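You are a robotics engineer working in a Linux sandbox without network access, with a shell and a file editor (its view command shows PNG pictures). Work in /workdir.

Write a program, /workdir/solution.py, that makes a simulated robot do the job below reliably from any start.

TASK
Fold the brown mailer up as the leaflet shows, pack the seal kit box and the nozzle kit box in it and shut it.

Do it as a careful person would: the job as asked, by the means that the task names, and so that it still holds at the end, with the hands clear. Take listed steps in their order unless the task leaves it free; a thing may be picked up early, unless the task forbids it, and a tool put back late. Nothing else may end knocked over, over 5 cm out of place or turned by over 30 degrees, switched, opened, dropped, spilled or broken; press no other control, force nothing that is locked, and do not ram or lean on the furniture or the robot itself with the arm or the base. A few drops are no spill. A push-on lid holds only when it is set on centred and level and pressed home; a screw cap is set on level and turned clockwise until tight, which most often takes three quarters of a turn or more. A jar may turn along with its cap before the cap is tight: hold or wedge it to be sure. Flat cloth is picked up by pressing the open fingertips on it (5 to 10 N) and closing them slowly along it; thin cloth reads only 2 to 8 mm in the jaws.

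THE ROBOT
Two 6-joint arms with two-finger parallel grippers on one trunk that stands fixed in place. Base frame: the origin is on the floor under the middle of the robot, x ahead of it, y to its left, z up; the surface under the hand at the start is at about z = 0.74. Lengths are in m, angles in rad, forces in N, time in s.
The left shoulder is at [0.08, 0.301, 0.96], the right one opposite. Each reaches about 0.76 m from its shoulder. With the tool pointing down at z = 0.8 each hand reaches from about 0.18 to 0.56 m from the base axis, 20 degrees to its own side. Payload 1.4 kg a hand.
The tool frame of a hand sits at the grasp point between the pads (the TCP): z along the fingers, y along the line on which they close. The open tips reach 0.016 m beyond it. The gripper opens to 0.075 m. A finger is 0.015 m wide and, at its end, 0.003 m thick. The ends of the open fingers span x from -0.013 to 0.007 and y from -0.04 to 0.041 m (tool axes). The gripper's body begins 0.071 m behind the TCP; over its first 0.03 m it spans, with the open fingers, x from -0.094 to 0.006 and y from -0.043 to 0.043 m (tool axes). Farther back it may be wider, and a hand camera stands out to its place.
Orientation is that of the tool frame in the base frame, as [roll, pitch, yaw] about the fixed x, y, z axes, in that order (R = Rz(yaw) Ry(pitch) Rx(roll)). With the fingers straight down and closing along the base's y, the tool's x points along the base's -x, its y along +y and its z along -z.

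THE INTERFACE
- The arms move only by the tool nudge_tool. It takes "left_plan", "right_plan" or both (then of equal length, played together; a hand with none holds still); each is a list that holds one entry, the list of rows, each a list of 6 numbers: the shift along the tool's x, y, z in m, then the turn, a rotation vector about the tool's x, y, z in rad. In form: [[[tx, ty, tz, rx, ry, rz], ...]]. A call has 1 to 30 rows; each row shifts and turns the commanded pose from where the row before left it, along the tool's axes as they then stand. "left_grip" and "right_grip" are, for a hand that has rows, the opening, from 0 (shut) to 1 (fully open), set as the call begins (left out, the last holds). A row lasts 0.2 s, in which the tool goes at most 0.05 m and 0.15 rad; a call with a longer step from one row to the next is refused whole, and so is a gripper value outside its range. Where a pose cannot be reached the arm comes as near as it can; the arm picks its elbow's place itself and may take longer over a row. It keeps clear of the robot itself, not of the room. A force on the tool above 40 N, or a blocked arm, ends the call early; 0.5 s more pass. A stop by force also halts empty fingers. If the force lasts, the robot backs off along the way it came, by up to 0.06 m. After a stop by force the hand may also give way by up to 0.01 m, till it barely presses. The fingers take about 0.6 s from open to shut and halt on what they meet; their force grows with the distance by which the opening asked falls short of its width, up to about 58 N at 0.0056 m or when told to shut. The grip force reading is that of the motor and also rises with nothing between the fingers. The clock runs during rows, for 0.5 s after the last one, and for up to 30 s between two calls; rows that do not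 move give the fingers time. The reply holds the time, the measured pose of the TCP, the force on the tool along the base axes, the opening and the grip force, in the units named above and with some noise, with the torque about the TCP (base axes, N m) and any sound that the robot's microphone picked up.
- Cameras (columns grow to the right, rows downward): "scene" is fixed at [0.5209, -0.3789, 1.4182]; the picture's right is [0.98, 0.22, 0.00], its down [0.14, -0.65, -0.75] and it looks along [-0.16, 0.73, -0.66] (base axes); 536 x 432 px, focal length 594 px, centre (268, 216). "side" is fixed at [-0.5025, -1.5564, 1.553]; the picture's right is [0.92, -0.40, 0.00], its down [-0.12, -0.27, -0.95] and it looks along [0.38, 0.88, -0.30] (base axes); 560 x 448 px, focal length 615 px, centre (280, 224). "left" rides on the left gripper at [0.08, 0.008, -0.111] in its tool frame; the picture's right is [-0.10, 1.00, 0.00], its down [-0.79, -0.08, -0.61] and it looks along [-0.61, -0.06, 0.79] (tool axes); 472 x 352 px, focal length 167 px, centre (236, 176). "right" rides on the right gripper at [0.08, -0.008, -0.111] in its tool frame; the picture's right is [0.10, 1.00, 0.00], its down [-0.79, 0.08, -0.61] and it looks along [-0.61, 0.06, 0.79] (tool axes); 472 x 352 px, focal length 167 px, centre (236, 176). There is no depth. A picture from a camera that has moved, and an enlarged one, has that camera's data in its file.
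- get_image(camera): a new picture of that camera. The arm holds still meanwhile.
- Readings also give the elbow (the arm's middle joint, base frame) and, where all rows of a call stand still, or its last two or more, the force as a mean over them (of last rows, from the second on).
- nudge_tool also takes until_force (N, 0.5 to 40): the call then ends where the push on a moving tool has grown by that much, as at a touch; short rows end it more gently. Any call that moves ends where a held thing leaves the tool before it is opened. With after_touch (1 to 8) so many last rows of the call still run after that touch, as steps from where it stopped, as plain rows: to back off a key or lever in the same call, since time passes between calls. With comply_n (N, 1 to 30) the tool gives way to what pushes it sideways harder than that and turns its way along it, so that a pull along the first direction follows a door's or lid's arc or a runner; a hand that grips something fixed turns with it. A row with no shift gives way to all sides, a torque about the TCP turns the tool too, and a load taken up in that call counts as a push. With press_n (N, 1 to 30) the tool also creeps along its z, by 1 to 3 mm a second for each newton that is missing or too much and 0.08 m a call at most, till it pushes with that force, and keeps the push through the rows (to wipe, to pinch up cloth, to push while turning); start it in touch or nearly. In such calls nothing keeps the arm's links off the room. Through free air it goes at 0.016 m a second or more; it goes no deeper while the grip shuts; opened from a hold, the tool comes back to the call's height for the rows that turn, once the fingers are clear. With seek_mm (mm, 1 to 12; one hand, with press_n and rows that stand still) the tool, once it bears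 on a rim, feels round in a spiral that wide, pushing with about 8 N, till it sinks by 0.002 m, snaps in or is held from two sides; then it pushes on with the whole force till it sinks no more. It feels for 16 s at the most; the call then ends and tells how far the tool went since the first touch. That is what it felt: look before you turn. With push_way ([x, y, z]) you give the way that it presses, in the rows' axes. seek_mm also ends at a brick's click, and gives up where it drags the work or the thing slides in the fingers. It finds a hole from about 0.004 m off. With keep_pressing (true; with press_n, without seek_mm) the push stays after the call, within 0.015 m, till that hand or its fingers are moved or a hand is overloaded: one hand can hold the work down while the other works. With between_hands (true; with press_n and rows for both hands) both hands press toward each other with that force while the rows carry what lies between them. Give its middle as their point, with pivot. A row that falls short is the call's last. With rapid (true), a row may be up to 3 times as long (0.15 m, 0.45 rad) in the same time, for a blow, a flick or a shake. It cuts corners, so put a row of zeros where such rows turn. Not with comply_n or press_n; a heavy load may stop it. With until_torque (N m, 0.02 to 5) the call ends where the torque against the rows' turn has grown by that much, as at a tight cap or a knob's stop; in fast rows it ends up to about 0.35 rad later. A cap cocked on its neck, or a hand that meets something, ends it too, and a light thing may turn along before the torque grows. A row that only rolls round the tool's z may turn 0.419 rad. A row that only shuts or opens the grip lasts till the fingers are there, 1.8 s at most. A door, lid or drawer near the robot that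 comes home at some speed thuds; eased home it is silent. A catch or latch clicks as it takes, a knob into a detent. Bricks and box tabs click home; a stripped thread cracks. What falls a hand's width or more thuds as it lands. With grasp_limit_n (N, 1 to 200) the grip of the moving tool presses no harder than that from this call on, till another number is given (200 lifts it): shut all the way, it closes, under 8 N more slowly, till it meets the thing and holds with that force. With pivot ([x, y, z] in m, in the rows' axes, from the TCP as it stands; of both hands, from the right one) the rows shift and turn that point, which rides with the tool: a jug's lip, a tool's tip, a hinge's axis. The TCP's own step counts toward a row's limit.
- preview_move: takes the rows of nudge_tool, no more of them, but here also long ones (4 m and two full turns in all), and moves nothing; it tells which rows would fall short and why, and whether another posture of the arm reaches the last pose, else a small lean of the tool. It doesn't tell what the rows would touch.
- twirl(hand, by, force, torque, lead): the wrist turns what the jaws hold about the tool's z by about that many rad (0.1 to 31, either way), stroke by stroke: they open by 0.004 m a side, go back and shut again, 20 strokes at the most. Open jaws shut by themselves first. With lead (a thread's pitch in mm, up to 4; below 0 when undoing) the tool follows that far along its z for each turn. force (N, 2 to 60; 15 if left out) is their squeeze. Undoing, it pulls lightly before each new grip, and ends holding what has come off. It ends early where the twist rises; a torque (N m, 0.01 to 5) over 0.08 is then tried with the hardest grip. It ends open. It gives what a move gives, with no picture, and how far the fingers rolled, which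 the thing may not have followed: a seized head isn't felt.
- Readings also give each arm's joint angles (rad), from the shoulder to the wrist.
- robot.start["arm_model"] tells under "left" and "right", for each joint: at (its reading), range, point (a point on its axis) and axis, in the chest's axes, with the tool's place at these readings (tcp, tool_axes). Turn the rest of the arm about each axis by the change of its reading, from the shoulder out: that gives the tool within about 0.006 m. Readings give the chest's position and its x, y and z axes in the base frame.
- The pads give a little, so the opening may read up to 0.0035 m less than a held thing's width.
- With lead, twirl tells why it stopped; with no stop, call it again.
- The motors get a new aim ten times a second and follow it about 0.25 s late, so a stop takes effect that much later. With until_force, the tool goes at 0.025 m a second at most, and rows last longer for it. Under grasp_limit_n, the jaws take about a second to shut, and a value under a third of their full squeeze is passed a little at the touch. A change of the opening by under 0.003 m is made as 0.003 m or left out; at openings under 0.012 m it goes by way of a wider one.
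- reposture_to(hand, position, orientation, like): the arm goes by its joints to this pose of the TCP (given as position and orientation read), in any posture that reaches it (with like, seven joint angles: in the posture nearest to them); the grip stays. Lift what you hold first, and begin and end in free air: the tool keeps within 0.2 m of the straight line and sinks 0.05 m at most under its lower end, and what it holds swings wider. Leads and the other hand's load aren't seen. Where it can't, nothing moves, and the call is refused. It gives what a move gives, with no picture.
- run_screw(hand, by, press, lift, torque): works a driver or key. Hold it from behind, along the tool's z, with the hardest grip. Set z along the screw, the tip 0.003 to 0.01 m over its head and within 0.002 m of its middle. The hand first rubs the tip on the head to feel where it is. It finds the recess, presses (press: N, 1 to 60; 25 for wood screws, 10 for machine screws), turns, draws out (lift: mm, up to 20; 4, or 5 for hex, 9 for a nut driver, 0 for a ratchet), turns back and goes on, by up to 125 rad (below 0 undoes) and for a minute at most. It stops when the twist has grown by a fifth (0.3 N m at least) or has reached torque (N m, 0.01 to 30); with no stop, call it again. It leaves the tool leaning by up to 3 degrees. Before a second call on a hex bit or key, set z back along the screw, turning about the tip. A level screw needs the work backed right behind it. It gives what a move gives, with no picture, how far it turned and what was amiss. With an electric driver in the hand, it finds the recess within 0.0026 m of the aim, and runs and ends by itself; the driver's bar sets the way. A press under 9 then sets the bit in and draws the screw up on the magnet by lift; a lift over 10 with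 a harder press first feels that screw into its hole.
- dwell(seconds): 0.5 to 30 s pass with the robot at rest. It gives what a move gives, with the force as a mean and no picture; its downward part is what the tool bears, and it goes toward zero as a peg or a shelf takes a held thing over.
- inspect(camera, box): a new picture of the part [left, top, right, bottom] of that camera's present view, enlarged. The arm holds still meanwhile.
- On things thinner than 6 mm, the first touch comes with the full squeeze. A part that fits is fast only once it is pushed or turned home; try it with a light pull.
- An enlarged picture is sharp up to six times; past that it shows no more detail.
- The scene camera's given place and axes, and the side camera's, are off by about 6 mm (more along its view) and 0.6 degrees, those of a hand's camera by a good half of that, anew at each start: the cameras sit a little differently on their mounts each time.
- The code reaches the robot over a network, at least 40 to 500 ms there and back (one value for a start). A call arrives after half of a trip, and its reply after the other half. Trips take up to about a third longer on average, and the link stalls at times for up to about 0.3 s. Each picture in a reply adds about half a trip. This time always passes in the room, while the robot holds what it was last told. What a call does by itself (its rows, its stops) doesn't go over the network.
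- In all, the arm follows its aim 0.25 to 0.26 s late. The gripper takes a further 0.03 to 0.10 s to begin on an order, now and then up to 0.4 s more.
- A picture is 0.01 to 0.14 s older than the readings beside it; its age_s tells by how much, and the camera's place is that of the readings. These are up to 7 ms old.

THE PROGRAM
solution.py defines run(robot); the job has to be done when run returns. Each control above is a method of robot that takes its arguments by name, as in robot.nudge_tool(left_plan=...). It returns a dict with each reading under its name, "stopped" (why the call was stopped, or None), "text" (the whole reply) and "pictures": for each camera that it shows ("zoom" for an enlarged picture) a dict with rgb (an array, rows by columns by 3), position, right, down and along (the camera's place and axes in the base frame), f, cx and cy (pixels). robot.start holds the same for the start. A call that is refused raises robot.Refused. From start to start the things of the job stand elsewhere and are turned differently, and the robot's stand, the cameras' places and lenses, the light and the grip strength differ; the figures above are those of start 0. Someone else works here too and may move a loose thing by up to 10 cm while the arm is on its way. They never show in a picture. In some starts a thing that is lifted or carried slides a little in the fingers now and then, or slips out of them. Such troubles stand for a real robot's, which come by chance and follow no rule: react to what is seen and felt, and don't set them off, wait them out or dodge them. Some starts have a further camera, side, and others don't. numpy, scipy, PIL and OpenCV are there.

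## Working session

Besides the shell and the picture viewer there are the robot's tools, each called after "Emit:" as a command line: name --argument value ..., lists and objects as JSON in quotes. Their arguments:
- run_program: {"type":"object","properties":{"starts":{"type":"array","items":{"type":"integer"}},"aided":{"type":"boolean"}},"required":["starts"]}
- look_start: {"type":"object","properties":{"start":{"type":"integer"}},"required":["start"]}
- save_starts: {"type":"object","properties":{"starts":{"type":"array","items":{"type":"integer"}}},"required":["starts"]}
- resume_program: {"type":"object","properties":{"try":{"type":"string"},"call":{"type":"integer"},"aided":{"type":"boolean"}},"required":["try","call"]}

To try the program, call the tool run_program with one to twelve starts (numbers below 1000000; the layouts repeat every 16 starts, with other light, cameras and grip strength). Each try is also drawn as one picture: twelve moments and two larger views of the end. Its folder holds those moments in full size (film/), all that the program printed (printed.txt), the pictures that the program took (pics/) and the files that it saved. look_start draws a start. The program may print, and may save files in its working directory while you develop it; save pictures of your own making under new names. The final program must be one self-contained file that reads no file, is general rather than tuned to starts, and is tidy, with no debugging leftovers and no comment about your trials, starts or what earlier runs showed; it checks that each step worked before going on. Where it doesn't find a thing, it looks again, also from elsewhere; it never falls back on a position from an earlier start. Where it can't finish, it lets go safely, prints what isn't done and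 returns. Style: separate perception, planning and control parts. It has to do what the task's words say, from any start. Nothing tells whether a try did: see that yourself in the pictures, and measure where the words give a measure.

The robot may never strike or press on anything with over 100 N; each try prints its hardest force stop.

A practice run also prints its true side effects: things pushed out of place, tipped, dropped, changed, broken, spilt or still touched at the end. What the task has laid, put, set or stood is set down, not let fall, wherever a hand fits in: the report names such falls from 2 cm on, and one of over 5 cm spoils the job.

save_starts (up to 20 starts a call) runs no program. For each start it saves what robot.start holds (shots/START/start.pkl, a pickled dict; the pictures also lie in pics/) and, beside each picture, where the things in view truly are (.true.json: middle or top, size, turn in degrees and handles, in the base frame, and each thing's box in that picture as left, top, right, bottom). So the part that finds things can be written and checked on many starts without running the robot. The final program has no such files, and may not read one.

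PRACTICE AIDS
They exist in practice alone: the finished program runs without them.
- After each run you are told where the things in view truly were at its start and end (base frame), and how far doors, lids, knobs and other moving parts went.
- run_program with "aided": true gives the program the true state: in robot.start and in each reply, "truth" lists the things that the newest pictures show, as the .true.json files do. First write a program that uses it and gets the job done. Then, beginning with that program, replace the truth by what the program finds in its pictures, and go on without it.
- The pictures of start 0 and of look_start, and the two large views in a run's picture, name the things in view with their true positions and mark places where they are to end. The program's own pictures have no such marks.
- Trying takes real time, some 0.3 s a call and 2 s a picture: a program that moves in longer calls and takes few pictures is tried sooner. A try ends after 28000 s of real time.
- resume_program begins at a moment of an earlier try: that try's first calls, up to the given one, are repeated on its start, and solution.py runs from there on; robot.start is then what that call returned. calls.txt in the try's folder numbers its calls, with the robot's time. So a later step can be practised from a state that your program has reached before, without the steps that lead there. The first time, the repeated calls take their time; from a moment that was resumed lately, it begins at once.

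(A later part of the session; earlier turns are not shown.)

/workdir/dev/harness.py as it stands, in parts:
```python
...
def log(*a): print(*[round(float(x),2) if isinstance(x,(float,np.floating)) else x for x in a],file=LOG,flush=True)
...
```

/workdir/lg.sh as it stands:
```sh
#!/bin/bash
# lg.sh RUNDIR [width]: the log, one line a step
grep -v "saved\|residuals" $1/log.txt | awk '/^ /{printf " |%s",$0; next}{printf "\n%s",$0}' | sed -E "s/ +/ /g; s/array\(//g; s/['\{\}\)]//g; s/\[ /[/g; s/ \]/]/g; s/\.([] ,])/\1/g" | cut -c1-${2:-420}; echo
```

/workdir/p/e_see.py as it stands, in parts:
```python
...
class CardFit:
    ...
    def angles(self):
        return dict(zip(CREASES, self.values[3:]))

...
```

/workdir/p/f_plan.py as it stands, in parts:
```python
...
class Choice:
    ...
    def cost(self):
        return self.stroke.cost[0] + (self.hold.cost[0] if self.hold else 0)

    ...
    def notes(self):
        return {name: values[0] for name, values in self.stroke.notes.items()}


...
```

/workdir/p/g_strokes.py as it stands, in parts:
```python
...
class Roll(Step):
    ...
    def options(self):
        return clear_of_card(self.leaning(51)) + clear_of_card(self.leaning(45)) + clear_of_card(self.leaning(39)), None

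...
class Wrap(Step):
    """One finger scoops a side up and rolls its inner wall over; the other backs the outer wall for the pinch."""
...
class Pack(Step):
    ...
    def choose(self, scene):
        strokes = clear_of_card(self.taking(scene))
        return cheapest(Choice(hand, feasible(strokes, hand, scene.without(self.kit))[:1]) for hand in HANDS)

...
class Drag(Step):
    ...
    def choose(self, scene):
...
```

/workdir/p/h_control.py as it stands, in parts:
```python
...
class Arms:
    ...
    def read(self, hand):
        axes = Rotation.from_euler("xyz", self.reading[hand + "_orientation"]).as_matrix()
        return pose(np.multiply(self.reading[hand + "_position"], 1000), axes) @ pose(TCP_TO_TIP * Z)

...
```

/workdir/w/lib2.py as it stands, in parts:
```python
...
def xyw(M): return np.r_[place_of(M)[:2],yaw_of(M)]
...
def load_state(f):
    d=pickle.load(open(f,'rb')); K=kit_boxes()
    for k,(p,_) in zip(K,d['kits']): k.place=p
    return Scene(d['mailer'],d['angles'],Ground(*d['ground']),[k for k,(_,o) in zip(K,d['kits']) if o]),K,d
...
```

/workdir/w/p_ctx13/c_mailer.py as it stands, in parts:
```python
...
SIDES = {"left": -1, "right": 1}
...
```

```bash
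cd /workdir && for r in 052 053 055 056 057 058 059; do echo "== $r"; grep -h -E "lt=|rt=" runs/${r}_start9/log.txt | sed -e 's/err\[[^]]*\]//g' -e 's/  */ /g' | cut -c1-170 | head -14; done; ls runs/081_start43
```

```text
== 052
 li=68.7 lo=90.6 lt=78.4 lbe=94.8 lfe=95.3 back=81.5 front=81.1 lid=3.8 rbe=92.9 rfe=92.1 tuck=0.8
 li=84.2 lo=89.9 lt=79.0 lbe=92.1 lfe=92.0 back=81.5 front=81.1 lid=3.8 rbe=92.9 rfe=92.1 tuck=0.8
 li=84.2 lo=89.9 lt=79.0 lbe=92.0 lfe=91.9 back=81.5 front=81.2 lid=3.8 rbe=92.9 rfe=92.1 tuck=0.8
 li=105.3 lo=89.6 lt=70.3 lbe=89.4 lfe=89.4 back=81.5 front=81.2 lid=3.8 rbe=92.9 rfe=92.1 tuck=0.8
 li=105.5 lo=89.6 lt=70.2 lbe=89.4 lfe=89.4 back=81.5 front=81.2 lid=3.8 rbe=92.9 rfe=92.1 tuck=0.8
 lo=90.3 li=112.8 lfe=89.8 lt=67.2 lbe=89.9 back=80.3 lid=-58.3 front=80.8 tuck=172.0 rbe=92.8 rfe=92.0
 lo=90.3 li=113.1 lfe=89.8 lt=66.8 lbe=89.8 back=80.2 lid=-58.1 front=80.8 tuck=172.0 rbe=92.8 rfe=92.0
 lo=90.3 li=115.3 lfe=89.9 lt=64.5 lbe=90.0 back=79.8 lid=-57.5 front=80.5 tuck=172.0 rbe=92.8 rfe=92.0
 lo=89.6 li=110.7 lfe=89.4 lt=58.5 lbe=89.4 back=77.9 lid=-53.0 front=78.9 tuck=172.0 rbe=92.8 rfe=92.0
 lo=89.6 li=110.6 lfe=89.4 lt=58.6 lbe=89.4 back=77.8 lid=-51.1 front=79.0 tuck=165.6 rbe=92.8 rfe=92.0
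== 053
 li=68.7 lo=90.2 lt=78.7 lbe=93.6 lfe=94.2 front=81.1 rfe=92.1 back=81.5 lid=3.8 rbe=92.9 ro=24.2
 li=84.3 lo=89.5 lt=79.2 lbe=90.9 lfe=90.8 front=81.2 rfe=92.1 back=81.5 lid=3.8 rbe=92.9 ro=23.8
 li=89.1 lo=89.1 lt=79.6 lbe=89.3 lfe=89.3 front=81.2 rfe=92.1 back=81.5 lid=3.8 rbe=92.9 ro=23.7
 li=89.6 lo=89.1 lt=79.3 lbe=89.3 lfe=89.3 front=81.3 rfe=92.1 back=81.5 lid=3.8 rbe=92.9 ro=23.7
 li=91.8 lo=89.1 lt=77.9 lbe=89.3 front=81.3 lfe=89.3 rfe=92.1 back=81.5 lid=3.8 rbe=92.9 ro=23.6
 li=105.4 lo=89.6 lt=70.2 lbe=89.4 front=81.3 lfe=89.4 rfe=92.1 back=81.5 lid=3.8 rbe=92.9 ro=23.6
 li=108.7 lo=89.8 lt=69.7 lbe=89.5 front=81.3 lfe=89.5 rfe=92.1 back=81.5 lid=3.8 rbe=92.9 ro=23.5
 li=108.8 lo=89.8 lt=69.7 lbe=89.5 front=81.3 lfe=89.5 rfe=92.1 back=81.5 lid=3.8 rbe=92.9 ro=23.5
 li=109.1 lo=89.8 lt=69.5 lbe=89.5 front=81.3 lfe=89.5 rfe=92.1 back=81.5 lid=3.8 rbe=92.9 ro=23.5
 li=109.2 lo=89.8 lt=69.4 lbe=89.5 front=81.3 lfe=89.5 rfe=92.1 back=81.5 lid=3.8 rbe=92.9 ro=23.5
 li=109.3 lo=89.8 lt=69.4 lbe=89.5 front=81.3 lfe=89.5 rfe=92.1 back=81.5 lid=3.8 rbe=92.9 ro=23.5
 li=109.3 lo=89.8 lt=69.4 lbe=89.5 front=81.3 lfe=89.5 rfe=92.1 back=81.5 lid=3.8 rbe=92.9 ro=23.5
== 055
 li=103.0 lo=90.4 lt=77.2 lbe=90.1 lfe=90.1 front=81.5 rfe=92.1 back=81.6 lid=3.8 rbe=92.9 ro=23.4
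 li=92.6 lo=88.5 lt=64.8 lbe=89.1 lfe=89.1 front=81.5 rfe=92.1 back=81.6 lid=3.8 rbe=92.9 ro=23.2
 lt=31.4 li=130.0 lo=90.4 front=81.9 lfe=90.0 lbe=89.9 rfe=97.4 lw=-2.5 ro=22.3 rbe=92.7 back=81.2 lid=-6.4
 lt=36.2 li=128.5 lo=90.4 lfe=90.0 front=81.9 lbe=89.9 rfe=92.9 lw=-2.0 ro=17.9 rbe=92.7 back=81.2 rt=0.6
 lt=43.0 rfe=93.5 li=126.1 lo=90.4 lfe=90.0 lbe=90.0 front=82.0 ro=18.6 rbe=92.7 rt=0.6 lw=-1.4 back=81.2
 lt=51.2 li=123.7 lo=90.5 rfe=96.8 lfe=90.0 rbe=100.0 lbe=90.0 ro=14.3 front=82.0 back=81.2 lw=-2.0
 lt=54.9 li=122.4 lo=90.5 rfe=96.6 lfe=90.0 rbe=104.1 lbe=90.0 ro=13.9 front=82.0 back=80.8 lw=-2.0
 lt=54.2 li=121.8 lo=90.4 rfe=92.7 lfe=90.0 rbe=97.9 lbe=90.0 ro=14.2 front=82.0 back=80.7 lw=-2.8
== 056
 dM=[-39.1 1. 0.2] tilt=56 front=80 lfe=93 lo=54 rfe=93 lt=2 lbe=89 back=69 rbe=94 lid=4
 dM=[-1.2 2.8 -0.8] tilt=0 front=80 lfe=93 rfe=93 lo=24 lbe=89 back=69 lt=1 rbe=94 lid=4
 dM=[ 1.8 3.9 -0.6] tilt=0 front=88 lfe=93 lbe=89 lo=24 back=70 rfe=93 lid=4 lt=1 rbe=94
 dM=[38.6 0.4 0.1] tilt=56 front=88 rfe=92 ro=52 rbe=93 rt=2 lfe=93 back=70 ri=1 lbe=89 lid=4 lo=24
 dM=[-1.1 0.6 0.1] tilt=0 front=88 rfe=92 rbe=93 ro=24 lfe=93 back=70 rt=1 lbe=89 lid=4 ri=1 lo=24
 dM=[-3.3 2.4 0.1] tilt=0 front=88 rfe=92 rbe=93 ro=23 back=71 lfe=93 lid=4 rt=1 lbe=89 ri=1 lo=24
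 dM=[ 0.9 0.2 -0.3] tilt=0 lbe=89 lo=24 lfe=93 lt=1 back=71 lid=4 front=88 rbe=93 rfe=92
 dM=[ 0.9 0.5 -0.1] tilt=0 lbe=90 lfe=93 lo=24 lt=1 back=93 front=88 lid=4 rbe=93 rfe=92
 dM=[0.5 3.4 0.4] tilt=0 lfe=93 lbe=89 lo=24 lt=1 front=88 back=88 lid=4 rfe=92 rbe=93
 dM=[-0.1 -0.1 -0. ] tilt=0 lt=54 li=12 lo=90 lfe=93 rfe=92 front=88 lbe=90 rbe=93 ro=23 back=88 lid=4
 dM=[ 0. 0.1 -0.1] tilt=0 lt=80 li=12 lo=90 lfe=93 lbe=91 rfe=92 front=88 rbe=93 ro=23 back=88 lid=4
 dM=[ 0. 0.1 -0.1] tilt=0 lt=99 lo=90 li=30 lbe=90 lfe=92 rfe=92 front=88 rbe=93 ro=23 back=88 lid=4
 lo=90.4 li=46.9 lt=99.3 lbe=90.0 lfe=90.0 front=88.1 back=87.5 rfe=92.1 lid=3.8 rbe=92.9 ro=23.1
 lo=89.8 li=61.1 lt=98.7 lbe=89.5 lfe=89.6 front=88.1 back=87.5 rfe=92.1 lid=3.8 rbe=92.9 ro=22.4
== 057
 li=47.7 lo=89.1 lt=98.2 lfe=90.0 lbe=89.4 front=88.1 back=87.5 rfe=92.1 lid=3.8 rbe=92.9 ro=22.6
 li=58.6 lo=89.0 lfe=89.4 lbe=89.3 lt=98.2 front=88.1 back=87.4 rfe=92.1 lid=3.8 rbe=92.9 ro=22.0
 li=77.0 lo=88.8 lfe=89.3 lbe=89.3 lt=85.9 front=88.0 back=87.2 rfe=92.0 lid=3.8 rbe=92.8 ro=21.7
 lo=89.5 li=103.1 lfe=89.4 lbe=89.4 lt=71.2 front=88.0 rfe=91.9 back=87.1 lid=3.8 rbe=92.8 ro=21.7
 lo=89.5 li=103.1 lfe=89.4 lbe=89.4 lt=71.3 front=88.0 rfe=91.9 back=87.0 lid=3.8 rbe=92.8 ro=21.7
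 lo=89.9 li=108.8 lfe=89.5 lbe=89.5 lt=69.6 front=88.0 rfe=91.9 back=86.9 lid=3.8 rbe=92.7 ro=20.8
 lo=90.0 li=112.0 lfe=89.6 lbe=89.6 lt=68.0 front=88.0 rfe=91.8 back=86.7 lid=3.8 rbe=92.7 ro=20.7
 lo=89.6 li=104.7 lfe=89.4 lbe=89.4 lt=70.4 front=88.0 rfe=91.8 back=86.7 lid=3.8 rbe=92.7 ro=20.5
 lo=89.6 li=104.7 lfe=89.4 lbe=89.4 lt=70.5 front=88.0 rfe=91.8 back=86.7 lid=3.8 rbe=92.7 ro=20.5
== 058
 lo=90.0 li=111.8 lfe=89.5 lt=68.2 front=88.0 rfe=91.8 back=86.7 lid=3.8 rbe=92.7 ro=20.7 rt=0.7
 lo=90.4 li=108.7 lfe=89.9 lt=71.4 front=88.0 rfe=91.8 back=86.7 lid=3.8 rbe=92.7 ro=20.7 rt=0.7
 lo=90.4 li=106.6 lfe=90.0 lt=73.6 front=88.0 back=86.7 rfe=91.8 lid=3.8 rbe=92.7 ro=20.9 rt=0.6
 lo=90.4 li=105.3 lfe=90.0 lt=75.0 front=88.0 back=86.7 rfe=91.8 lid=3.8 rbe=92.7 ro=20.9
 lo=90.4 li=98.9 lfe=90.0 lt=81.5 front=88.0 back=86.8 rfe=91.8 lid=3.8 rbe=92.7 ro=20.9
 lo=90.4 li=98.5 lfe=90.0 lt=81.9 front=88.1 back=86.8 rfe=91.8 lid=3.8 rbe=92.7 ro=20.9
 lo=90.4 li=98.5 lfe=90.0 lt=81.9 front=88.0 back=86.9 rfe=91.8 lid=3.8 rbe=92.7 ro=20.9
 lo=89.6 li=97.4 lfe=89.4 lt=81.8 front=88.1 back=88.0 rfe=91.8 lid=3.8 rbe=92.7 ro=20.7
 lo=89.6 li=97.4 lfe=89.4 lt=81.8 front=88.2 back=88.1 rfe=91.8 lid=3.8 rbe=92.7 ro=20.7
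== 059
 dM=[-0.4 1.6 -0.2] tilt=0 lfe=93 li=26 lt=99 lo=90 rfe=92 lbe=90 front=90 ro=23 rbe=93 rt=1 back=86
 dM=[-0.2 1.6 -0.2] tilt=0 lfe=92 li=58 lo=90 lt=99 rfe=92 lbe=90 front=90 ro=23 rbe=93 rt=1 back=86
 dM=[-0.4 2.4 -0.2] tilt=0 lfe=90 lo=90 li=99 rfe=92 lt=82 lbe=90 front=90 ro=23 rbe=93 rt=1 back=88
 dM=[-7. 1. -0.4] tilt=0 lfe=89 lo=90 li=89 lt=90 lbe=89 front=90 back=88 lid=2 rfe=92 rbe=93
 dM=[-0. 0. 0.] tilt=0 lt=95 li=84 lo=90 lfe=90 lbe=89 lid=2 front=90 back=88 rfe=92 rbe=93
 dM=[0.2 0. 0.1] tilt=0 ri=29 ro=90 rt=99 rfe=92 rbe=92 front=90 lfe=89 li=84 lt=95 lo=90 lbe=89
 dM=[0.2 0. 0.1] tilt=0 ri=58 ro=90 rfe=92 rt=99 rbe=92 front=90 lfe=89 li=84 lt=95 lo=90 lbe=89 back=89
 dM=[ 0.5 0.3 -0.5] tilt=0 ro=90 ri=107 rfe=90 rt=73 rbe=90 front=89 lfe=89 li=85 lt=95 lo=90 lbe=89 back=88
 dM=[10.1 -0.8 1.1] tilt=0 ri=95 rfe=89 ro=90 rt=84 rbe=89 front=90 back=89 lid=2 li=85 lfe=89 lo=90
 dM=[ 0.3 -0.2 0.4] tilt=0 rt=89 ri=90 ro=90 rfe=90 rbe=90 lid=3 front=90 back=89 lt=95 li=85
 dM=[ 0.5 -1.3 0.9] tilt=0 rt=89 rfe=89 ro=90 ri=90 rbe=89 lt=95
calls.txt
film
film.png
log.txt
look24.pkl
look25.pkl
pics
printed.txt
s000.png
s001.png
s002.png
s003.png
s004.png
s005.png
s006.png
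s007.png
s008.png
s009.png
s010.png
s011.png
s012.png
s013.png
s014.png
s015.png
solution.py
```

```bash
cd /workdir && for s in 32 35 36 38 40 41 43 46; do echo "== $s"; ./lg.sh runs/080_start$s 150 | grep -E -A0 "standing|rolling|locking" | cut -c1-170; done
```

```text
== 32
STEP standing the back wall upright left 0.2 x=119.0 flip=1.0 pitch=-45.0 | [402] upright L err[0.9 1 -0.8] w2.0 | look24 [411] t=931 ag=0.97/730 dM=[
STEP rolling in the left side wall left 3.0 y=-3.0 flip=-1.0 pitch=-30.0 | [431] 55 lead [0.1 -0] L err[1.3 -0.1 0.2] w75.1 R err[0.1 -0.4 0.7] w2.6 |
STEP locking the left side wall left 0.2 at=[5.1 -2.3 0] | [461] pressed L err[0.5 -8.2 -6.3] w0.0 | look26 [467] t=1021 ag=0.97/692 dM=[-0.1 0 -0.1] 
== 35
STEP standing the back wall upright right 0.2 x=119.0 flip=1.0 pitch=-45.0 | ! 424 head pan, tilt: [-0.469, 1.157] | ! 427 head pan, tilt: [-0.469, 1.
STEP rolling in the left side wall left 3.5 y=-12.0 flip=-1.0 pitch=-25.0 | ! 438 head pan, tilt: [-0.469, 1.157] | ! 439 head pan, tilt: [-0.469, 1.1
STEP locking the left side wall left 0.1 at=[6 -1.9 0] | ! 488 head pan, tilt: [-0.469, 1.157] | ! 489 head pan, tilt: [-0.469, 1.157] | ! 490 head pa
STEP rolling in the right side wall right 2.8 y=-12.0 flip=1.0 pitch=-25.0 | ! 500 head pan, tilt: [-0.469, 1.157] | ! 501 head pan, tilt: [-0.469, 1.
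STEP locking the right side wall right 0.2 at=[-5.1 2.3 0] | ! 550 head pan, tilt: [-0.469, 1.157] | ! 551 head pan, tilt: [-0.469, 1.157] | ! 552 hea
== 36
STEP standing the back wall upright left 0.9 x=112.0 flip=1.0 pitch=-50.0 | [440] upright L err[3.5 0.4 -1.9] w2.2 | look22 [450] t=1006 ag=0.95/767 d
STEP rolling in the left side wall left 2.1 y=-21.0 flip=-1.0 pitch=-20.0 | [470] 55 lead [1 -0.2] L err[3.3 -1 0.7] w74.9 R err[3.5 0.1 -0.3] w2.6 | 
STEP locking the left side wall left 0.1 at=[2.6 2.3 0] | [502] pressed L err[-0.6 -7.4 -4.9] w0.0 | look24 [508] t=1108 ag=0.98/705 dM=[-0.2 -0 0] ER
STEP rolling in the right side wall right 4.4 y=0.0 flip=1.0 pitch=-30.0 | [529] 55 lead [-1.1 -6] L err[-2.2 -0.2 -1.1] w2.6 R err[-2.6 2.5 7.8] w74.
STEP locking the right side wall left 0.2 at=[-2.6 -2.3 0] | [564] pressed L err[1.1 -3.3 -4.4] w0.0 | look26 [571] t=1235 ag=0.95/642 dM=[0 -0.2 -0] 
== 38
STEP standing the back wall upright right 0.3 x=-119.0 flip=-1.0 pitch=-45.0 | [401] upright R err[3.6 -3.6 -5] w2.2 | look22 [409] t=868 ag=0.92/825 
STEP rolling in the left side wall left 7.4 y=12.0 flip=-1.0 pitch=-40.0 | [427] 55 lead [0.3 -7.9] L err[6.2 -0 9.4] w75.0 R err[4.7 -5.6 -4.1] w2.5 
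== 40
STEP standing the back wall upright left 0.2 x=-119.0 flip=-1.0 pitch=-45.0 | [382] upright L err[0.4 2.2 4.3] w2.1 | look22 [390] t=921 ag=0.95/849 d
STEP rolling in the left side wall left 3.3 y=-12.0 flip=-1.0 pitch=-25.0 | [410] 55 lead [-1.2 -6.6] L err[2.7 2.8 7.4] w74.9 R err[0.5 1.3 -0.1] w2.
STEP locking the left side wall left 0.2 at=[-2.6 -2.3 0] | [445] pressed L err[2.3 -4.6 -4.4] w0.0 | look24 [451] t=1031 ag=0.87/785 dM=[-0.1 -0.1 0]
STEP rolling in the right side wall right 3.4 y=-9.0 flip=1.0 pitch=-25.0 | [474] 55 lead [-1.3 -4.5] L err[-2.3 0.1 -1] w2.6 R err[-2.7 2.5 5.3] w74.
STEP rolling in the right side wall right 3.3 y=-3.0 flip=1.0 pitch=-30.0 | [523] 55 lead [3.8 2.2] L err[-4.2 1 -3.2] w2.6 R err[-0.5 -6.2 -3.8] w74.
STEP rolling in the right side wall right 3.3 y=-3.0 flip=1.0 pitch=-30.0 | [575] 55 lead [4.6 2.1] L err[-5.6 1 -3] w2.6 R err[-0.2 -6.7 -3.8] w74.9 
STEP rolling in the right side wall right 3.8 y=-3.0 flip=1.0 pitch=-30.0 | [627] 55 lead [5.1 1.3] L err[-5.2 0.6 -4] w2.6 R err[-0.9 -7.6 -2.4] w74.
STEP rolling in the right side wall right 4.0 y=-12.0 flip=1.0 pitch=-25.0 | [679] 55 lead [5 -0.2] L err[-3.6 1.4 -2.2] w2.6 R err[-0.3 -7.5 -1.3] w7
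STEP locking the right side wall right 0.2 at=[5.1 2.3 0] | check 0.78 444 [0.3 0.1 0.1] | [718] pressed R err[1.8 -9.7 -5] w0.0 | look35 [724] t=1456
== 41
STEP standing the back wall upright left 0.2 x=-119.0 flip=-1.0 pitch=-45.0 | [348] upright L err[-0.8 -1 3.2] w2.3 | look19 [356] t=901 ag=0.97/878 d
STEP rolling in the left side wall left 2.7 y=-18.0 flip=-1.0 pitch=-20.0 | [376] 55 lead [-1.4 -6.1] L err[1.7 2.4 6.8] w74.9 R err[4.5 -1 -1.4] w2.7
STEP locking the left side wall right 0.1 at=[2.6 2.3 0] | check 0.84 404 [-0.2 -0.1 0.1] | [409] pressed R err[3.1 -4 -6.7] w0.0 | look21 [416] t=102
STEP rolling in the right side wall right 3.1 y=-9.0 flip=1.0 pitch=-25.0 | [434] 55 lead [-0.8 -2.6] L err[-3.2 -0.3 -2.7] w2.7 R err[0.4 2.1 3] w74.
STEP locking the right side wall right 0.2 at=[5.1 2.3 0] | check 0.73 334 [0.3 2.9 0.3] | [464] pressed R err[-0.7 -8.7 -5.7] w0.0 | look23 [470] t=1
== 43
STEP standing the back wall upright left 0.3 x=-119.0 flip=-1.0 pitch=-45.0 | [387] upright L err[1.1 -1.8 0.3] w2.3 | look23 [395] t=904 ag=0.95/853 
STEP rolling in the left side wall left 2.0 y=-6.0 flip=-1.0 pitch=-25.0 | check 0.83 423 [-0.2 -0.2 0.1] | [415] 55 lead [-1 -6.5] L err[3.8 2.4 7.6]
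== 46
STEP standing the back wall upright left 0.2 x=-119.0 flip=-1.0 pitch=-45.0 | [368] upright L err[2 -0.1 1] w2.1 | look19 [376] t=898 ag=0.96/860 dM=[
STEP rolling in the left side wall left 2.9 y=-12.0 flip=-1.0 pitch=-25.0 | [396] 55 lead [-2.4 -6] L err[1 4.2 6.6] w75.0 R err[1.3 0.7 -1.8] w2.7 | 
--
STEP locking the left side wall right 0.1 at=[2.6 2.3 0] | [436] pressed R err[2 -4 -7.7] w0.0 | look21 [443] t=1014 ag=0.94/768 dM=[-0.2 -0.1 -0] li=
STEP rolling in the right side wall right 3.8 y=-12.0 flip=1.0 pitch=-25.0 | [463] 55 lead [-1.6 -5.3] L err[-14.3 -6.4 -6.9] w2.4 R err[-4.4 3 6.1] w
STEP locking the right side wall right 0.1 at=[2.6 2.3 0] | [498] pressed R err[-2.4 -6.8 -6.2] w0.0 | look23 [504] t=1118 ag=0.92/716 dM=[0.2 -0 0] r
```

```bash
cd /workdir && cat > w/walls.py <<'E'
import re,sys,glob
for d in sorted(glob.glob(f'runs/{sys.argv[1]}_start*')):
    L=open(d+'/log.txt').read().split('STEP ')
    cur={}; out=[]
    for s in L[1:]:
        lk=re.findall(r'look\d+ .*?dM=\[.*?\](.*?)ERR \[.*?\](.*)',s)
        if not lk: continue
        for a,e in lk:
            for k,v in re.findall(r'(\w+)=(-?\d+)',a): cur[k]=int(v)
        n=s.split('\n')[0]
        if n.startswith('creasing'): w=n.split()[2]; out.append(f"C{w[0]}={cur.get(w)}")
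        if n.startswith('standing'): out.append(f"S f{cur.get('front')} b{cur.get('back')} {lk[-1][1]}")
        if n.startswith('rolling'):
            p=re.search(r'\[(\d+)\] pinched',s); h=re.findall(r'! (\d+) .*heard',s)
            out.append(f"W{[int(x)-int(p[1]) for x in h] if p else ''}")
    print(d[-2:],' '.join(out))
E
python3 w/walls.py 080; python3 w/walls.py 071; grep -A6 "STEP creasing" runs/080_start43/log.txt | cut -c1-200
```

```text
32 Cf=86 Cb=88 S f88 b89   W[-2]
33 Cf=70 Cf=87 Cb=87 S f89 b87  
34 
35 Cf=87 Cb=88 S f88 b88   W[] W[11]
36 Cf=87 Cb=88 S f85 b88   W[7] W[9]
38 Cf=88 Cb=88 S f88 b87   W[12, 17]
39 
40 Cf=88 Cb=84 S f89 b89   W[11] W[10] W[] W[] W[] W[]
41 Cf=88 Cb=86 S f88 b88   W[0] W[-2]
43 Cf=87 Cb=86 S f89 b88   W[]
46 Cf=86 Cb=87 S f87 b88   W[13] W[10]
47 Cf=81 Cf=81 Cf=81
16 Cf=86 Cb=89 S f88 b89   W[10]
21 Cf=88 Cb=88 S f88 b89   W[13] W[10]
24 
27 Cf=87 Cb=88 S f87 b89   W[-1] W[10]
STEP creasing the front wall right 0.3 spot=[  60. -104.] follow=0.0
   [209] held L err[-1.1 -4.2 -5.9] w0.0 R err[ 8.2 -3.5 -4.9] w0.0 
   look11 [219] t=463 ag=0.84/823 dM=[-0.1  0.2  0.2] front=87 lfe=-6 ERR [0.5 1.1 0. ] lfe+7
   look12 [222] t=465 ag=0.87/870 dM=[ 0.1  0.1 -0. ] lfe=-14 rfe=-11 ERR [ 0.6  1.2 -0. ] 
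   saved 04 call 222
STEP creasing the back wall right 1.2 spot=[ 60. 104.] follow=0.2
   [233] held L err[-2.1 -5.6 -6. ] w0.0 R err[10.8 -1.8 -4.1] w0.0 
   look13 [243] t=517 ag=0.85/759 dM=[ 0.9 -2.9 -1. ] back=86 lbe=-8 rbe=-11 ERR [0.6 1.3 0. ] 
   look14 [246] t=523 ag=0.85/762 dM=[-0.1 -0.  -0. ]  ERR [0.4 1.3 0. ] 
   saved 05 call 246
   places 1357 58 tried 8 rough 9.6 best 14.3 rolling in the left side wall
MOVE [ 364.8  -71.7 -123.5] [460. -80. -90.]
```

```bash
cd /workdir && grep -A22 "STEP rolling" runs/080_start38/log.txt | cut -c1-220; sed -n 436,462p runs/080_start38/calls.txt | cut -c1-200; ls runs/080_start38/film runs/080_start38/pics | tail -40 | tr '\n' ' '; cat /tmp/dry_*32*/log.txt | grep -E "STEP|MOVE|ABORT|FINISH|took|TROUBLE|Error" | cut -c1-120
```

```text
STEP rolling in the left side wall left 7.4 y=12.0 flip=-1.0 pitch=-40.0
   [427] 55 lead [ 0.3 -7.9] L err[ 6.2 -0.   9.4] w75.0 R err[ 4.7 -5.6 -4.1] w2.5 
   [431] 120 lead [-13.3 -22.6] L err[ 1.2 19.4 24.6] w49.3 R err[ 5.1 -5.7 -4.1] w2.5 
   [434] 160 lead [-19.  -24.7] L err[ 2.8 20.2 25. ] w29.5 R err[ 5.4 -5.8 -4.1] w2.5 
   ! 436 stopped in row 2 (left hand): the held thing left the tool; the commanded pose is now the measured one
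   [439] pinched L err[ 3.5 19.5 29.1] w9.0 R err[ 6.2 -3.5 -4.1] w2.5 
   ! 451 heard: click
   [451] clicks 1 L err[11.9  2.5 11.1] w11.2 
   ! 456 heard: thud
   look23 [459] t=963 ag=0.02/13 dM=[-57.2 -55.9   2.5] front=90 back=85 tuck=-2 lfe=90 lbe=90 lo=89 lt=90 li=87 ERR [-409.7  326.1  113. ] 
   look24 [467] t=974 ag=0.62/49 dM=[-11.4 -49.4   0.2] back=120 lid=13 tuck=2 lw=-3 lo=102 li=90 ERR [-239.7  222.8   56.7] 
   look25 [472] t=983 ag=0.21/74 dM=[-39.8 -33.   -1.2] front=136 back=97 lid=37 tuck=10 lo=126 rfe=106 rbe=95 rw=139 ro=39 ERR [-233.9  171.4   55.5] 
   look26 [480] t=1006 ag=0.06/28 dM=[-46.7  17.1   8.6] front=110 back=89 lid=-3 tuck=3 lfe=94 lbe=97 lw=-15 lo=-19 li=90 rbe=86 rw=-3 ri=-3 ERR [-170.   170.6   90.7] 
ABORT the mailer is not in sight
took 1018.61
436 1001.7 s nudge_tool
437 1002.8 s nudge_tool
438 1004.0 s nudge_tool
439 1005.5 s nudge_tool
440 1006.9 s nudge_tool
441 1008.6 s nudge_tool
442 1010.3 s nudge_tool
443 1011.2 s nudge_tool
444 1012.8 s nudge_tool
445 1017.6 s nudge_tool
446 1019.8 s nudge_tool
447 1021.3 s nudge_tool
448 1023.3 s nudge_tool
449 1024.8 s nudge_tool
450 1026.5 s nudge_tool
451 1028.5 s nudge_tool
452 1030.2 s nudge_tool
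453 1033.2 s nudge_tool
454 1035.5 s nudge_tool
455 1036.8 s nudge_tool
456 1042.1 s nudge_tool
457 1042.3 s inspect
458 1042.6 s inspect
459 1042.9 s inspect
460 1044.2 s get_image
461 1044.5 s get_image
462 1045.1 s get_image
512_zoom.json 512_zoom.png 513_zoom.json 513_zoom.png 514_scene.json 514_scene.png 515_left.json 515_left.png 516_right.json 516_right.png 519_zoom.json 519_zoom.png 520_zoom.json 520_zoom.png 521_zoom.json 521_zoom.png 524_zoom.json 524_zoom.png 525_zoom.json 525_zoom.png 526_zoom.json 526_zoom.png 527_scene.json 527_scene.png 528_left.json 528_left.png 529_right.json 529_right.png 532_zoom.json 532_zoom.png 533_zoom.json 533_zoom.png 534_zoom.json 534_zoom.png 535_scene.json 535_scene.png 536_left.json 536_left.png 537_right.json 537_right.png MOVE [381.8 201.4 -90.5] [400. 240. -60.]
STEP moving the mailer left 0.1 x=28.0 flip=-1.0 pitch=0.0
ABORT Traceback (most recent call last):
KeyError: 'pictures'
calls 483 took 4.29
```

```bash
cd /workdir && cat dry.py; cat w/lib2.py; cat b.py; cat w/ed.py; cat sh.py; cat lg.sh
```

```text
#!/usr/bin/env python3
"""dry.py STATE [stop]: kinematic dry run of the whole job from a saved state; the card does what is planned"""
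import sys,pickle,os,glob
st=os.path.abspath(sys.argv[1]); out='/tmp/dry_'+st.split('/')[-2]; os.makedirs(out,exist_ok=True); os.chdir(out)
exec(compile(''.join(open(f).read() for f in sorted(glob.glob('/workdir/p/[a-z]_*.py')))+open('/workdir/dev/harness.py').read(),'all','exec'))
d=pickle.load(open(st,'rb'))
class Fake:
    class Refused(Exception): pass
    def __init__(s):
        s.c={h:d['aim'][h]@pose(-16*Z) for h in HANDS}; s.w={h:w/1000 for h,w in d['w'].items()}; s.start=s.rep()
    def rep(s):
        r={'stopped':None,'text':'time'}
        for h in HANDS: r.update({h+'_position':place_of(s.c[h])/1000,h+'_orientation':Rotation.from_matrix(s.c[h][:3,:3]).as_euler('xyz'),h+'_gripper_width':s.w[h]})
        return r
    def nudge_tool(s,**k):
        for h in HANDS:
            if h+'_grip' in k:
                s.w[h]=k[h+'_grip']*.075
                if k[h+'_grip']==0: s.w[h]=.045 if k.get('grasp_limit_n')==20 else .002 if k.get('grasp_limit_n')==40 or 'back wall' in Dev.step else 0
                if k.get("grasp_limit_n")==9 and s.w[h]>.04: s.w[h]=.06
            for row in k.get(h+'_plan',[[]])[0]: s.c[h]=s.c[h]@pose(np.array(row[:3])*1000,from_rotvec(row[3:]))
        return s.rep()
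    def __getattr__(s,n): return lambda **k: s.rep()
give=lambda *a:np.zeros(6)
def pinch(self,hand,what,force=40): self.arms.grip(hand,3)
Hands.pinch=pinch
Job.check=lambda *a:None
Job.find_mailer=lambda self,*a:self.hands.park_both()
Job.spot=lambda *a:True
Dev.dry=True
j=restore(Fake(),d); Dev.stop=int(sys.argv[2]) if len(sys.argv)>2 else 99
try: whole(j)
except Stop: pass
except Trouble as e: log('ABORT',e)
except Exception: log('ABORT',traceback.format_exc()[-1200:])
log('calls',Dev.n,'took',time.time()-Dev.t0)
print(''.join(l for l in open('log.txt') if 'saved' not in l))
import glob,pickle,sys,json,time
exec(compile(''.join(open(f).read() for f in sorted(glob.glob('/workdir/p/[a-z]_*.py'))),'p_all','exec'))
sys.path.insert(0,'/workdir/w'); import truth
np.set_printoptions(precision=2,suppress=True,linewidth=200,legacy='1.25')
def log(*a): print(*a)
def start(k): return pickle.load(open(f'/workdir/shots/{k}/start.pkl','rb'))
def true_pose(k,n='brown mailer'):
    t=truth.things(k%16).get(n) or truth.things(k%16+16)[n]; return on_table(t['centre'][0]*1000,t['centre'][1]*1000,t['yaw'])
def xyw(M): return np.r_[place_of(M)[:2],yaw_of(M)]
def montage(ims,n,name='a',size=1600,bgr=False):
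    ims=[np.ascontiguousarray(i if bgr else i[...,::-1]).astype('u1') for i in ims]; h,w=ims[0].shape[:2]; ims=[cv2.resize(i,(w,h)) for i in ims]; ims+=[ims[0]*0]*(-len(ims)%n)
    im=np.vstack([np.hstack(ims[i:i+n]) for i in range(0,len(ims),n)]); k=min(1,size/max(im.shape[:2]))
    cv2.imwrite(f'/workdir/w/{name}.png',cv2.resize(im,None,fx=k,fy=k,interpolation=cv2.INTER_AREA))
def short(n): return ''.join(w[0] for w in n.split()) if ' ' in n else n
def detail(st,which):
    for k in which:
        out=[]
        for n,state in enumerate(st.states):
            T=st.tools[k,n]; parts=finger_parts(T,st.openings[k,n])+[(PALM,T)]
            d=min((float(sol.distance(pl,card_points(state,[p]))),p,'fFP'[i]) for p in PANELS for i,(sol,pl) in enumerate(parts) if i==2 or p not in st.held+st.touched)
            out.append(f'{d[0]:.0f}{d[2]}:{short(d[1])}')
        print({n:np.round(v[k],1).tolist() for n,v in st.notes.items() if v.ndim<3},' | '.join(out))
def all_steps(K): return [Roll('front',63.1,(-60,-40,40,60),52),Roll('tuck',57,(-35,0,35),50),Hoist(),Crease('front'),Crease('back')]+[Ear(n+' ear') for n in('left back','right back','right front','left front')]+[Rock('left'),Rock('right'),Stand(),Wrap('left'),Seat('left'),Wrap('right'),Seat('right'),Pack(K[0],0),Pack(K[1],20),Wing('left wing'),Wing('right wing'),Tuck()]
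def load_state(f):
    d=pickle.load(open(f,'rb')); K=kit_boxes()
    for k,(p,_) in zip(K,d['kits']): k.place=p
    return Scene(d['mailer'],d['angles'],Ground(*d['ground']),[k for k,(_,o) in zip(K,d['kits']) if o]),K,d
def draw_scene(sc,extra=(),z=4):
    g=sc.ground; im=np.stack([np.clip(g.heights*1.5+60*(g.heights>0),0,255),g.table*90,g.table*120],-1).astype('u1'); im=cv2.resize(im,None,fx=z,fy=z,interpolation=0)
    for P,c in [(sc.points(),(255,200,100))]+list(extra):
        u=((P[:,:2]-(-200,-900))*z/10).astype(int); u=u[(u>=0).all(1)&(u<im.shape[:2]).all(1)]; im[u[:,0],u[:,1]]=c
    return im[::-1,::-1]
def load_pic(f):
    p=json.load(open(f[:-3]+'json')); p['rgb']=cv2.imread(f)[...,::-1]; v=View(p,picture_pose(p)); v.rgb=p['rgb']; return v
def load_look(f):
    d=pickle.load(open(f,'rb')); V=[]
    for p,cam,spread,name in d['views']:
        p={**p,'rgb':cv2.imdecode(p['rgb'],1)}; v=View(p,cam,spread[::3]); v.rgb,v.name=p['rgb'],name; V.append(v)
    return V,d
def overlay(fit):
    ims=[]; k=0
    for v,e in zip(fit.views,fit.all_edges):
        im=v.rgb.copy(); met=fit.met[k:k+len(e.which)]; k+=len(e.which)
        px=v.pixels(RIMS.placed(fit.poses(fit.values),e.which,e.lift),fit.cameras(fit.values)[len(ims)])
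        for u,m,oc,s in zip(px,met,e.on_card,e.shown):
            if np.abs(u).max()<2000: cv2.circle(im,tuple(np.rint(u*8).astype(int)),8,((0,255,255) if oc else (0,255,0)) if m else ((255,0,255) if oc else (255,0,0)) if s else (90,90,90),-1,shift=3)
        ims.append(im)
    return ims
def ang(a,ref={},tol=2.5): return ' '.join(f'{short(k)}={v:.0f}' for k,v in a.items() if k!='place' and abs(v-ref.get(k,0))>tol)
#!/usr/bin/env python3
"""b.py EXP [state] : p/*.py + dev/harness.py + dev/EXP.py -> solution.py"""
import sys,pickle,base64,zlib,py_compile,glob,os
src=''.join(open(f).read() for f in sorted(glob.glob('/workdir/p/[a-z]_*.py')))
src+='STATE='+(repr(base64.b64encode(zlib.compress(open(sys.argv[2],'rb').read()))) if len(sys.argv)>2 else 'None')+'\n'
open('/workdir/solution.py','w').write(src+open('/workdir/dev/harness.py').read()+open(f'/workdir/dev/{sys.argv[1]}.py').read()); py_compile.compile('/workdir/solution.py',doraise=True)
import re
def sub(f,a,b,n=1):
    s=open('/workdir/'+f).read(); assert s.count(a)>=1,(f,a); assert n==0 or s.count(a)==n,(f,a,s.count(a)); open('/workdir/'+f,'w').write(s.replace(a,b))
def between(f,a,b,new):
    s=open('/workdir/'+f).read(); i=s.index(a); j=s.index(b,i) if b else len(s); open('/workdir/'+f,'w').write(s[:i]+new+s[j:])
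#!/usr/bin/env python3
import sys,glob,cv2,numpy as np
d=sorted(glob.glob('/workdir/runs/*'))[-1]; print(d)
try: print(open(d+'/log.txt').read()[-9000:])
except Exception as e: print(e)
f=sorted(glob.glob(d+'/s[0-9]*.png')); n=int(sys.argv[1]) if len(sys.argv)>1 else 4
if len(sys.argv)>2: f=eval('f['+sys.argv[2]+']')
cv2.imwrite('/workdir/w/a.png',np.zeros((20,20),'u1'))
if f:
    ims=[cv2.imread(x) for x in f]; ims+=[ims[0]*0]*(-len(ims)%n)
    im=np.vstack([np.hstack(ims[i:i+n]) for i in range(0,len(ims),n)]); k=min(1,1500/max(im.shape[:2]))
    cv2.imwrite('/workdir/w/a.png',cv2.resize((255*(im/255.)**.8).astype('u1'),None,fx=k,fy=k,interpolation=cv2.INTER_AREA))
#!/bin/bash
# lg.sh RUNDIR [width]: the log, one line a step
grep -v "saved\|residuals" $1/log.txt | awk '/^ /{printf " |%s",$0; next}{printf "\n%s",$0}' | sed -E "s/ +/ /g; s/array\(//g; s/['\{\}\)]//g; s/\[ /[/g; s/ \]/]/g; s/\.([] ,])/\1/g" | cut -c1-${2:-420}; echo
```

```bash
cd /workdir && sed -i 's/^Job.spot=lambda \*a:True/Job.spot=lambda *a:True\nkit_gone=lambda *a:False\nEyes.view=lambda *a:None/' dry.py && cat > w/x1.py <<'E'
exec(open('/workdir/w/lib2.py').read())
for s in (35,36,38,41,43,46):
    sc,K,d=load_state(f'/workdir/runs/080_start{s}/12.st')
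    out=[]
    for hu in (-1,None):
        for back in (0,5):
            Wrap.HELD_UNTIL=hu
            for side in SIDES:
                w=Wrap(side,angles={**sc.angles,'lid':sc.angles['lid']+back*2}); c=w.choose(sc)
                out.append(f"{side[0]}:{c.hand[0]} {c.cost:.1f} y{c.notes['y']:.0f} p{c.notes['pitch']:.0f}" if c else 'none')
            out.append('|')
    print(s,xyw(sc.mailer).round(),f"lid {sc.angles['lid']:.0f} back {sc.angles['back']:.0f}",*out)
w=Wrap('left',angles=sc.angles); o=w.options[0]
for k in np.argsort(o.cost): print({n:v[k] for n,v in o.notes.items()},round(o.cost[k],1),end='; ')
E
python3 w/x1.py
```

```text
35 [ 424.  -42. -103.] lid 3 back 88 l:l 3.5 y-12 p-25 r:r 2.8 y-12 p-25 | l:l 3.5 y9 p-40 r:r 3.8 y-9 p-30 | l:l 4.2 y-12 p-25 none | l:l 4.1 y9 p-40 none |
36 [365. 220. -91.] lid 2 back 88 l:l 2.1 y-21 p-20 r:r 5.0 y-15 p-25 | l:l 2.5 y-12 p-30 r:r 5.2 y-12 p-30 | l:l 2.8 y-21 p-20 none | l:l 3.1 y-12 p-30 none |
38 [ 460. -189.  -81.] lid 3 back 87 l:l 7.4 y12 p-40 r:r 3.4 y-6 p-25 | l:l 6.0 y12 p-40 r:r 4.2 y0 p-35 | none r:r 3.6 y-6 p-25 | none r:r 4.5 y0 p-35 |
41 [379. -79. -91.] lid 2 back 88 l:l 2.7 y-18 p-20 r:r 2.8 y-9 p-25 | l:l 3.6 y0 p-35 r:r 3.5 y0 p-35 | none r:r 3.1 y-9 p-25 | none r:r 3.8 y0 p-35 |
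43 [449. -83. -92.] lid -0 back 88 l:l 2.0 y-6 p-25 r:r 2.8 y-18 p-20 | l:l 2.5 y-6 p-30 r:r 3.5 y-6 p-30 | none r:r 4.0 y-6 p-25 | none r:r 5.2 y0 p-35 |
46 [418. -64. -98.] lid 3 back 88 l:l 2.9 y-12 p-25 r:r 2.8 y-12 p-25 | l:l 3.6 y-9 p-30 r:r 3.5 y0 p-35 | l:l 4.7 y-12 p-25 r:r 5.8 y3 p-35 | l:l 4.9 y9 p-40 r:r 5.0 y0 p-35 |
{'y': -12.0, 'flip': -1.0, 'pitch': -25.0} 1.3; {'y': -18.0, 'flip': -1.0, 'pitch': -20.0} 1.4; {'y': -9.0, 'flip': -1.0, 'pitch': -25.0} 1.7; {'y': 0.0, 'flip': -1.0, 'pitch': -30.0} 2.1; {'y': -3.0, 'flip': -1.0, 'pitch': -30.0} 2.1; {'y': -6.0, 'flip': -1.0, 'pitch': -30.0} 2.3; {'y': 3.0, 'flip': -1.0, 'pitch': -30.0} 2.3; {'y': -21.0, 'flip': -1.0, 'pitch': -20.0} 2.4; {'y': 6.0, 'flip': -1.0, 'pitch': -35.0} 2.4; {'y': 9.0, 'flip': -1.0, 'pitch': -35.0} 2.5; {'y': -6.0, 'flip': -1.0, 'pitch': -25.0} 2.5; {'y': 12.0, 'flip': -1.0, 'pitch': -35.0} 2.5; {'y': -15.0, 'flip': -1.0, 'pitch': -20.0} 2.6; {'y': -24.0, 'flip': -1.0, 'pitch': -15.0} 2.7; {'y': -15.0, 'flip': -1.0, 'pitch': -25.0} 2.9; {'y': 3.0, 'flip': -1.0, 'pitch': -35.0} 3.2; {'y': 12.0, 'flip': -1.0, 'pitch': -40.0} 3.7; 
```

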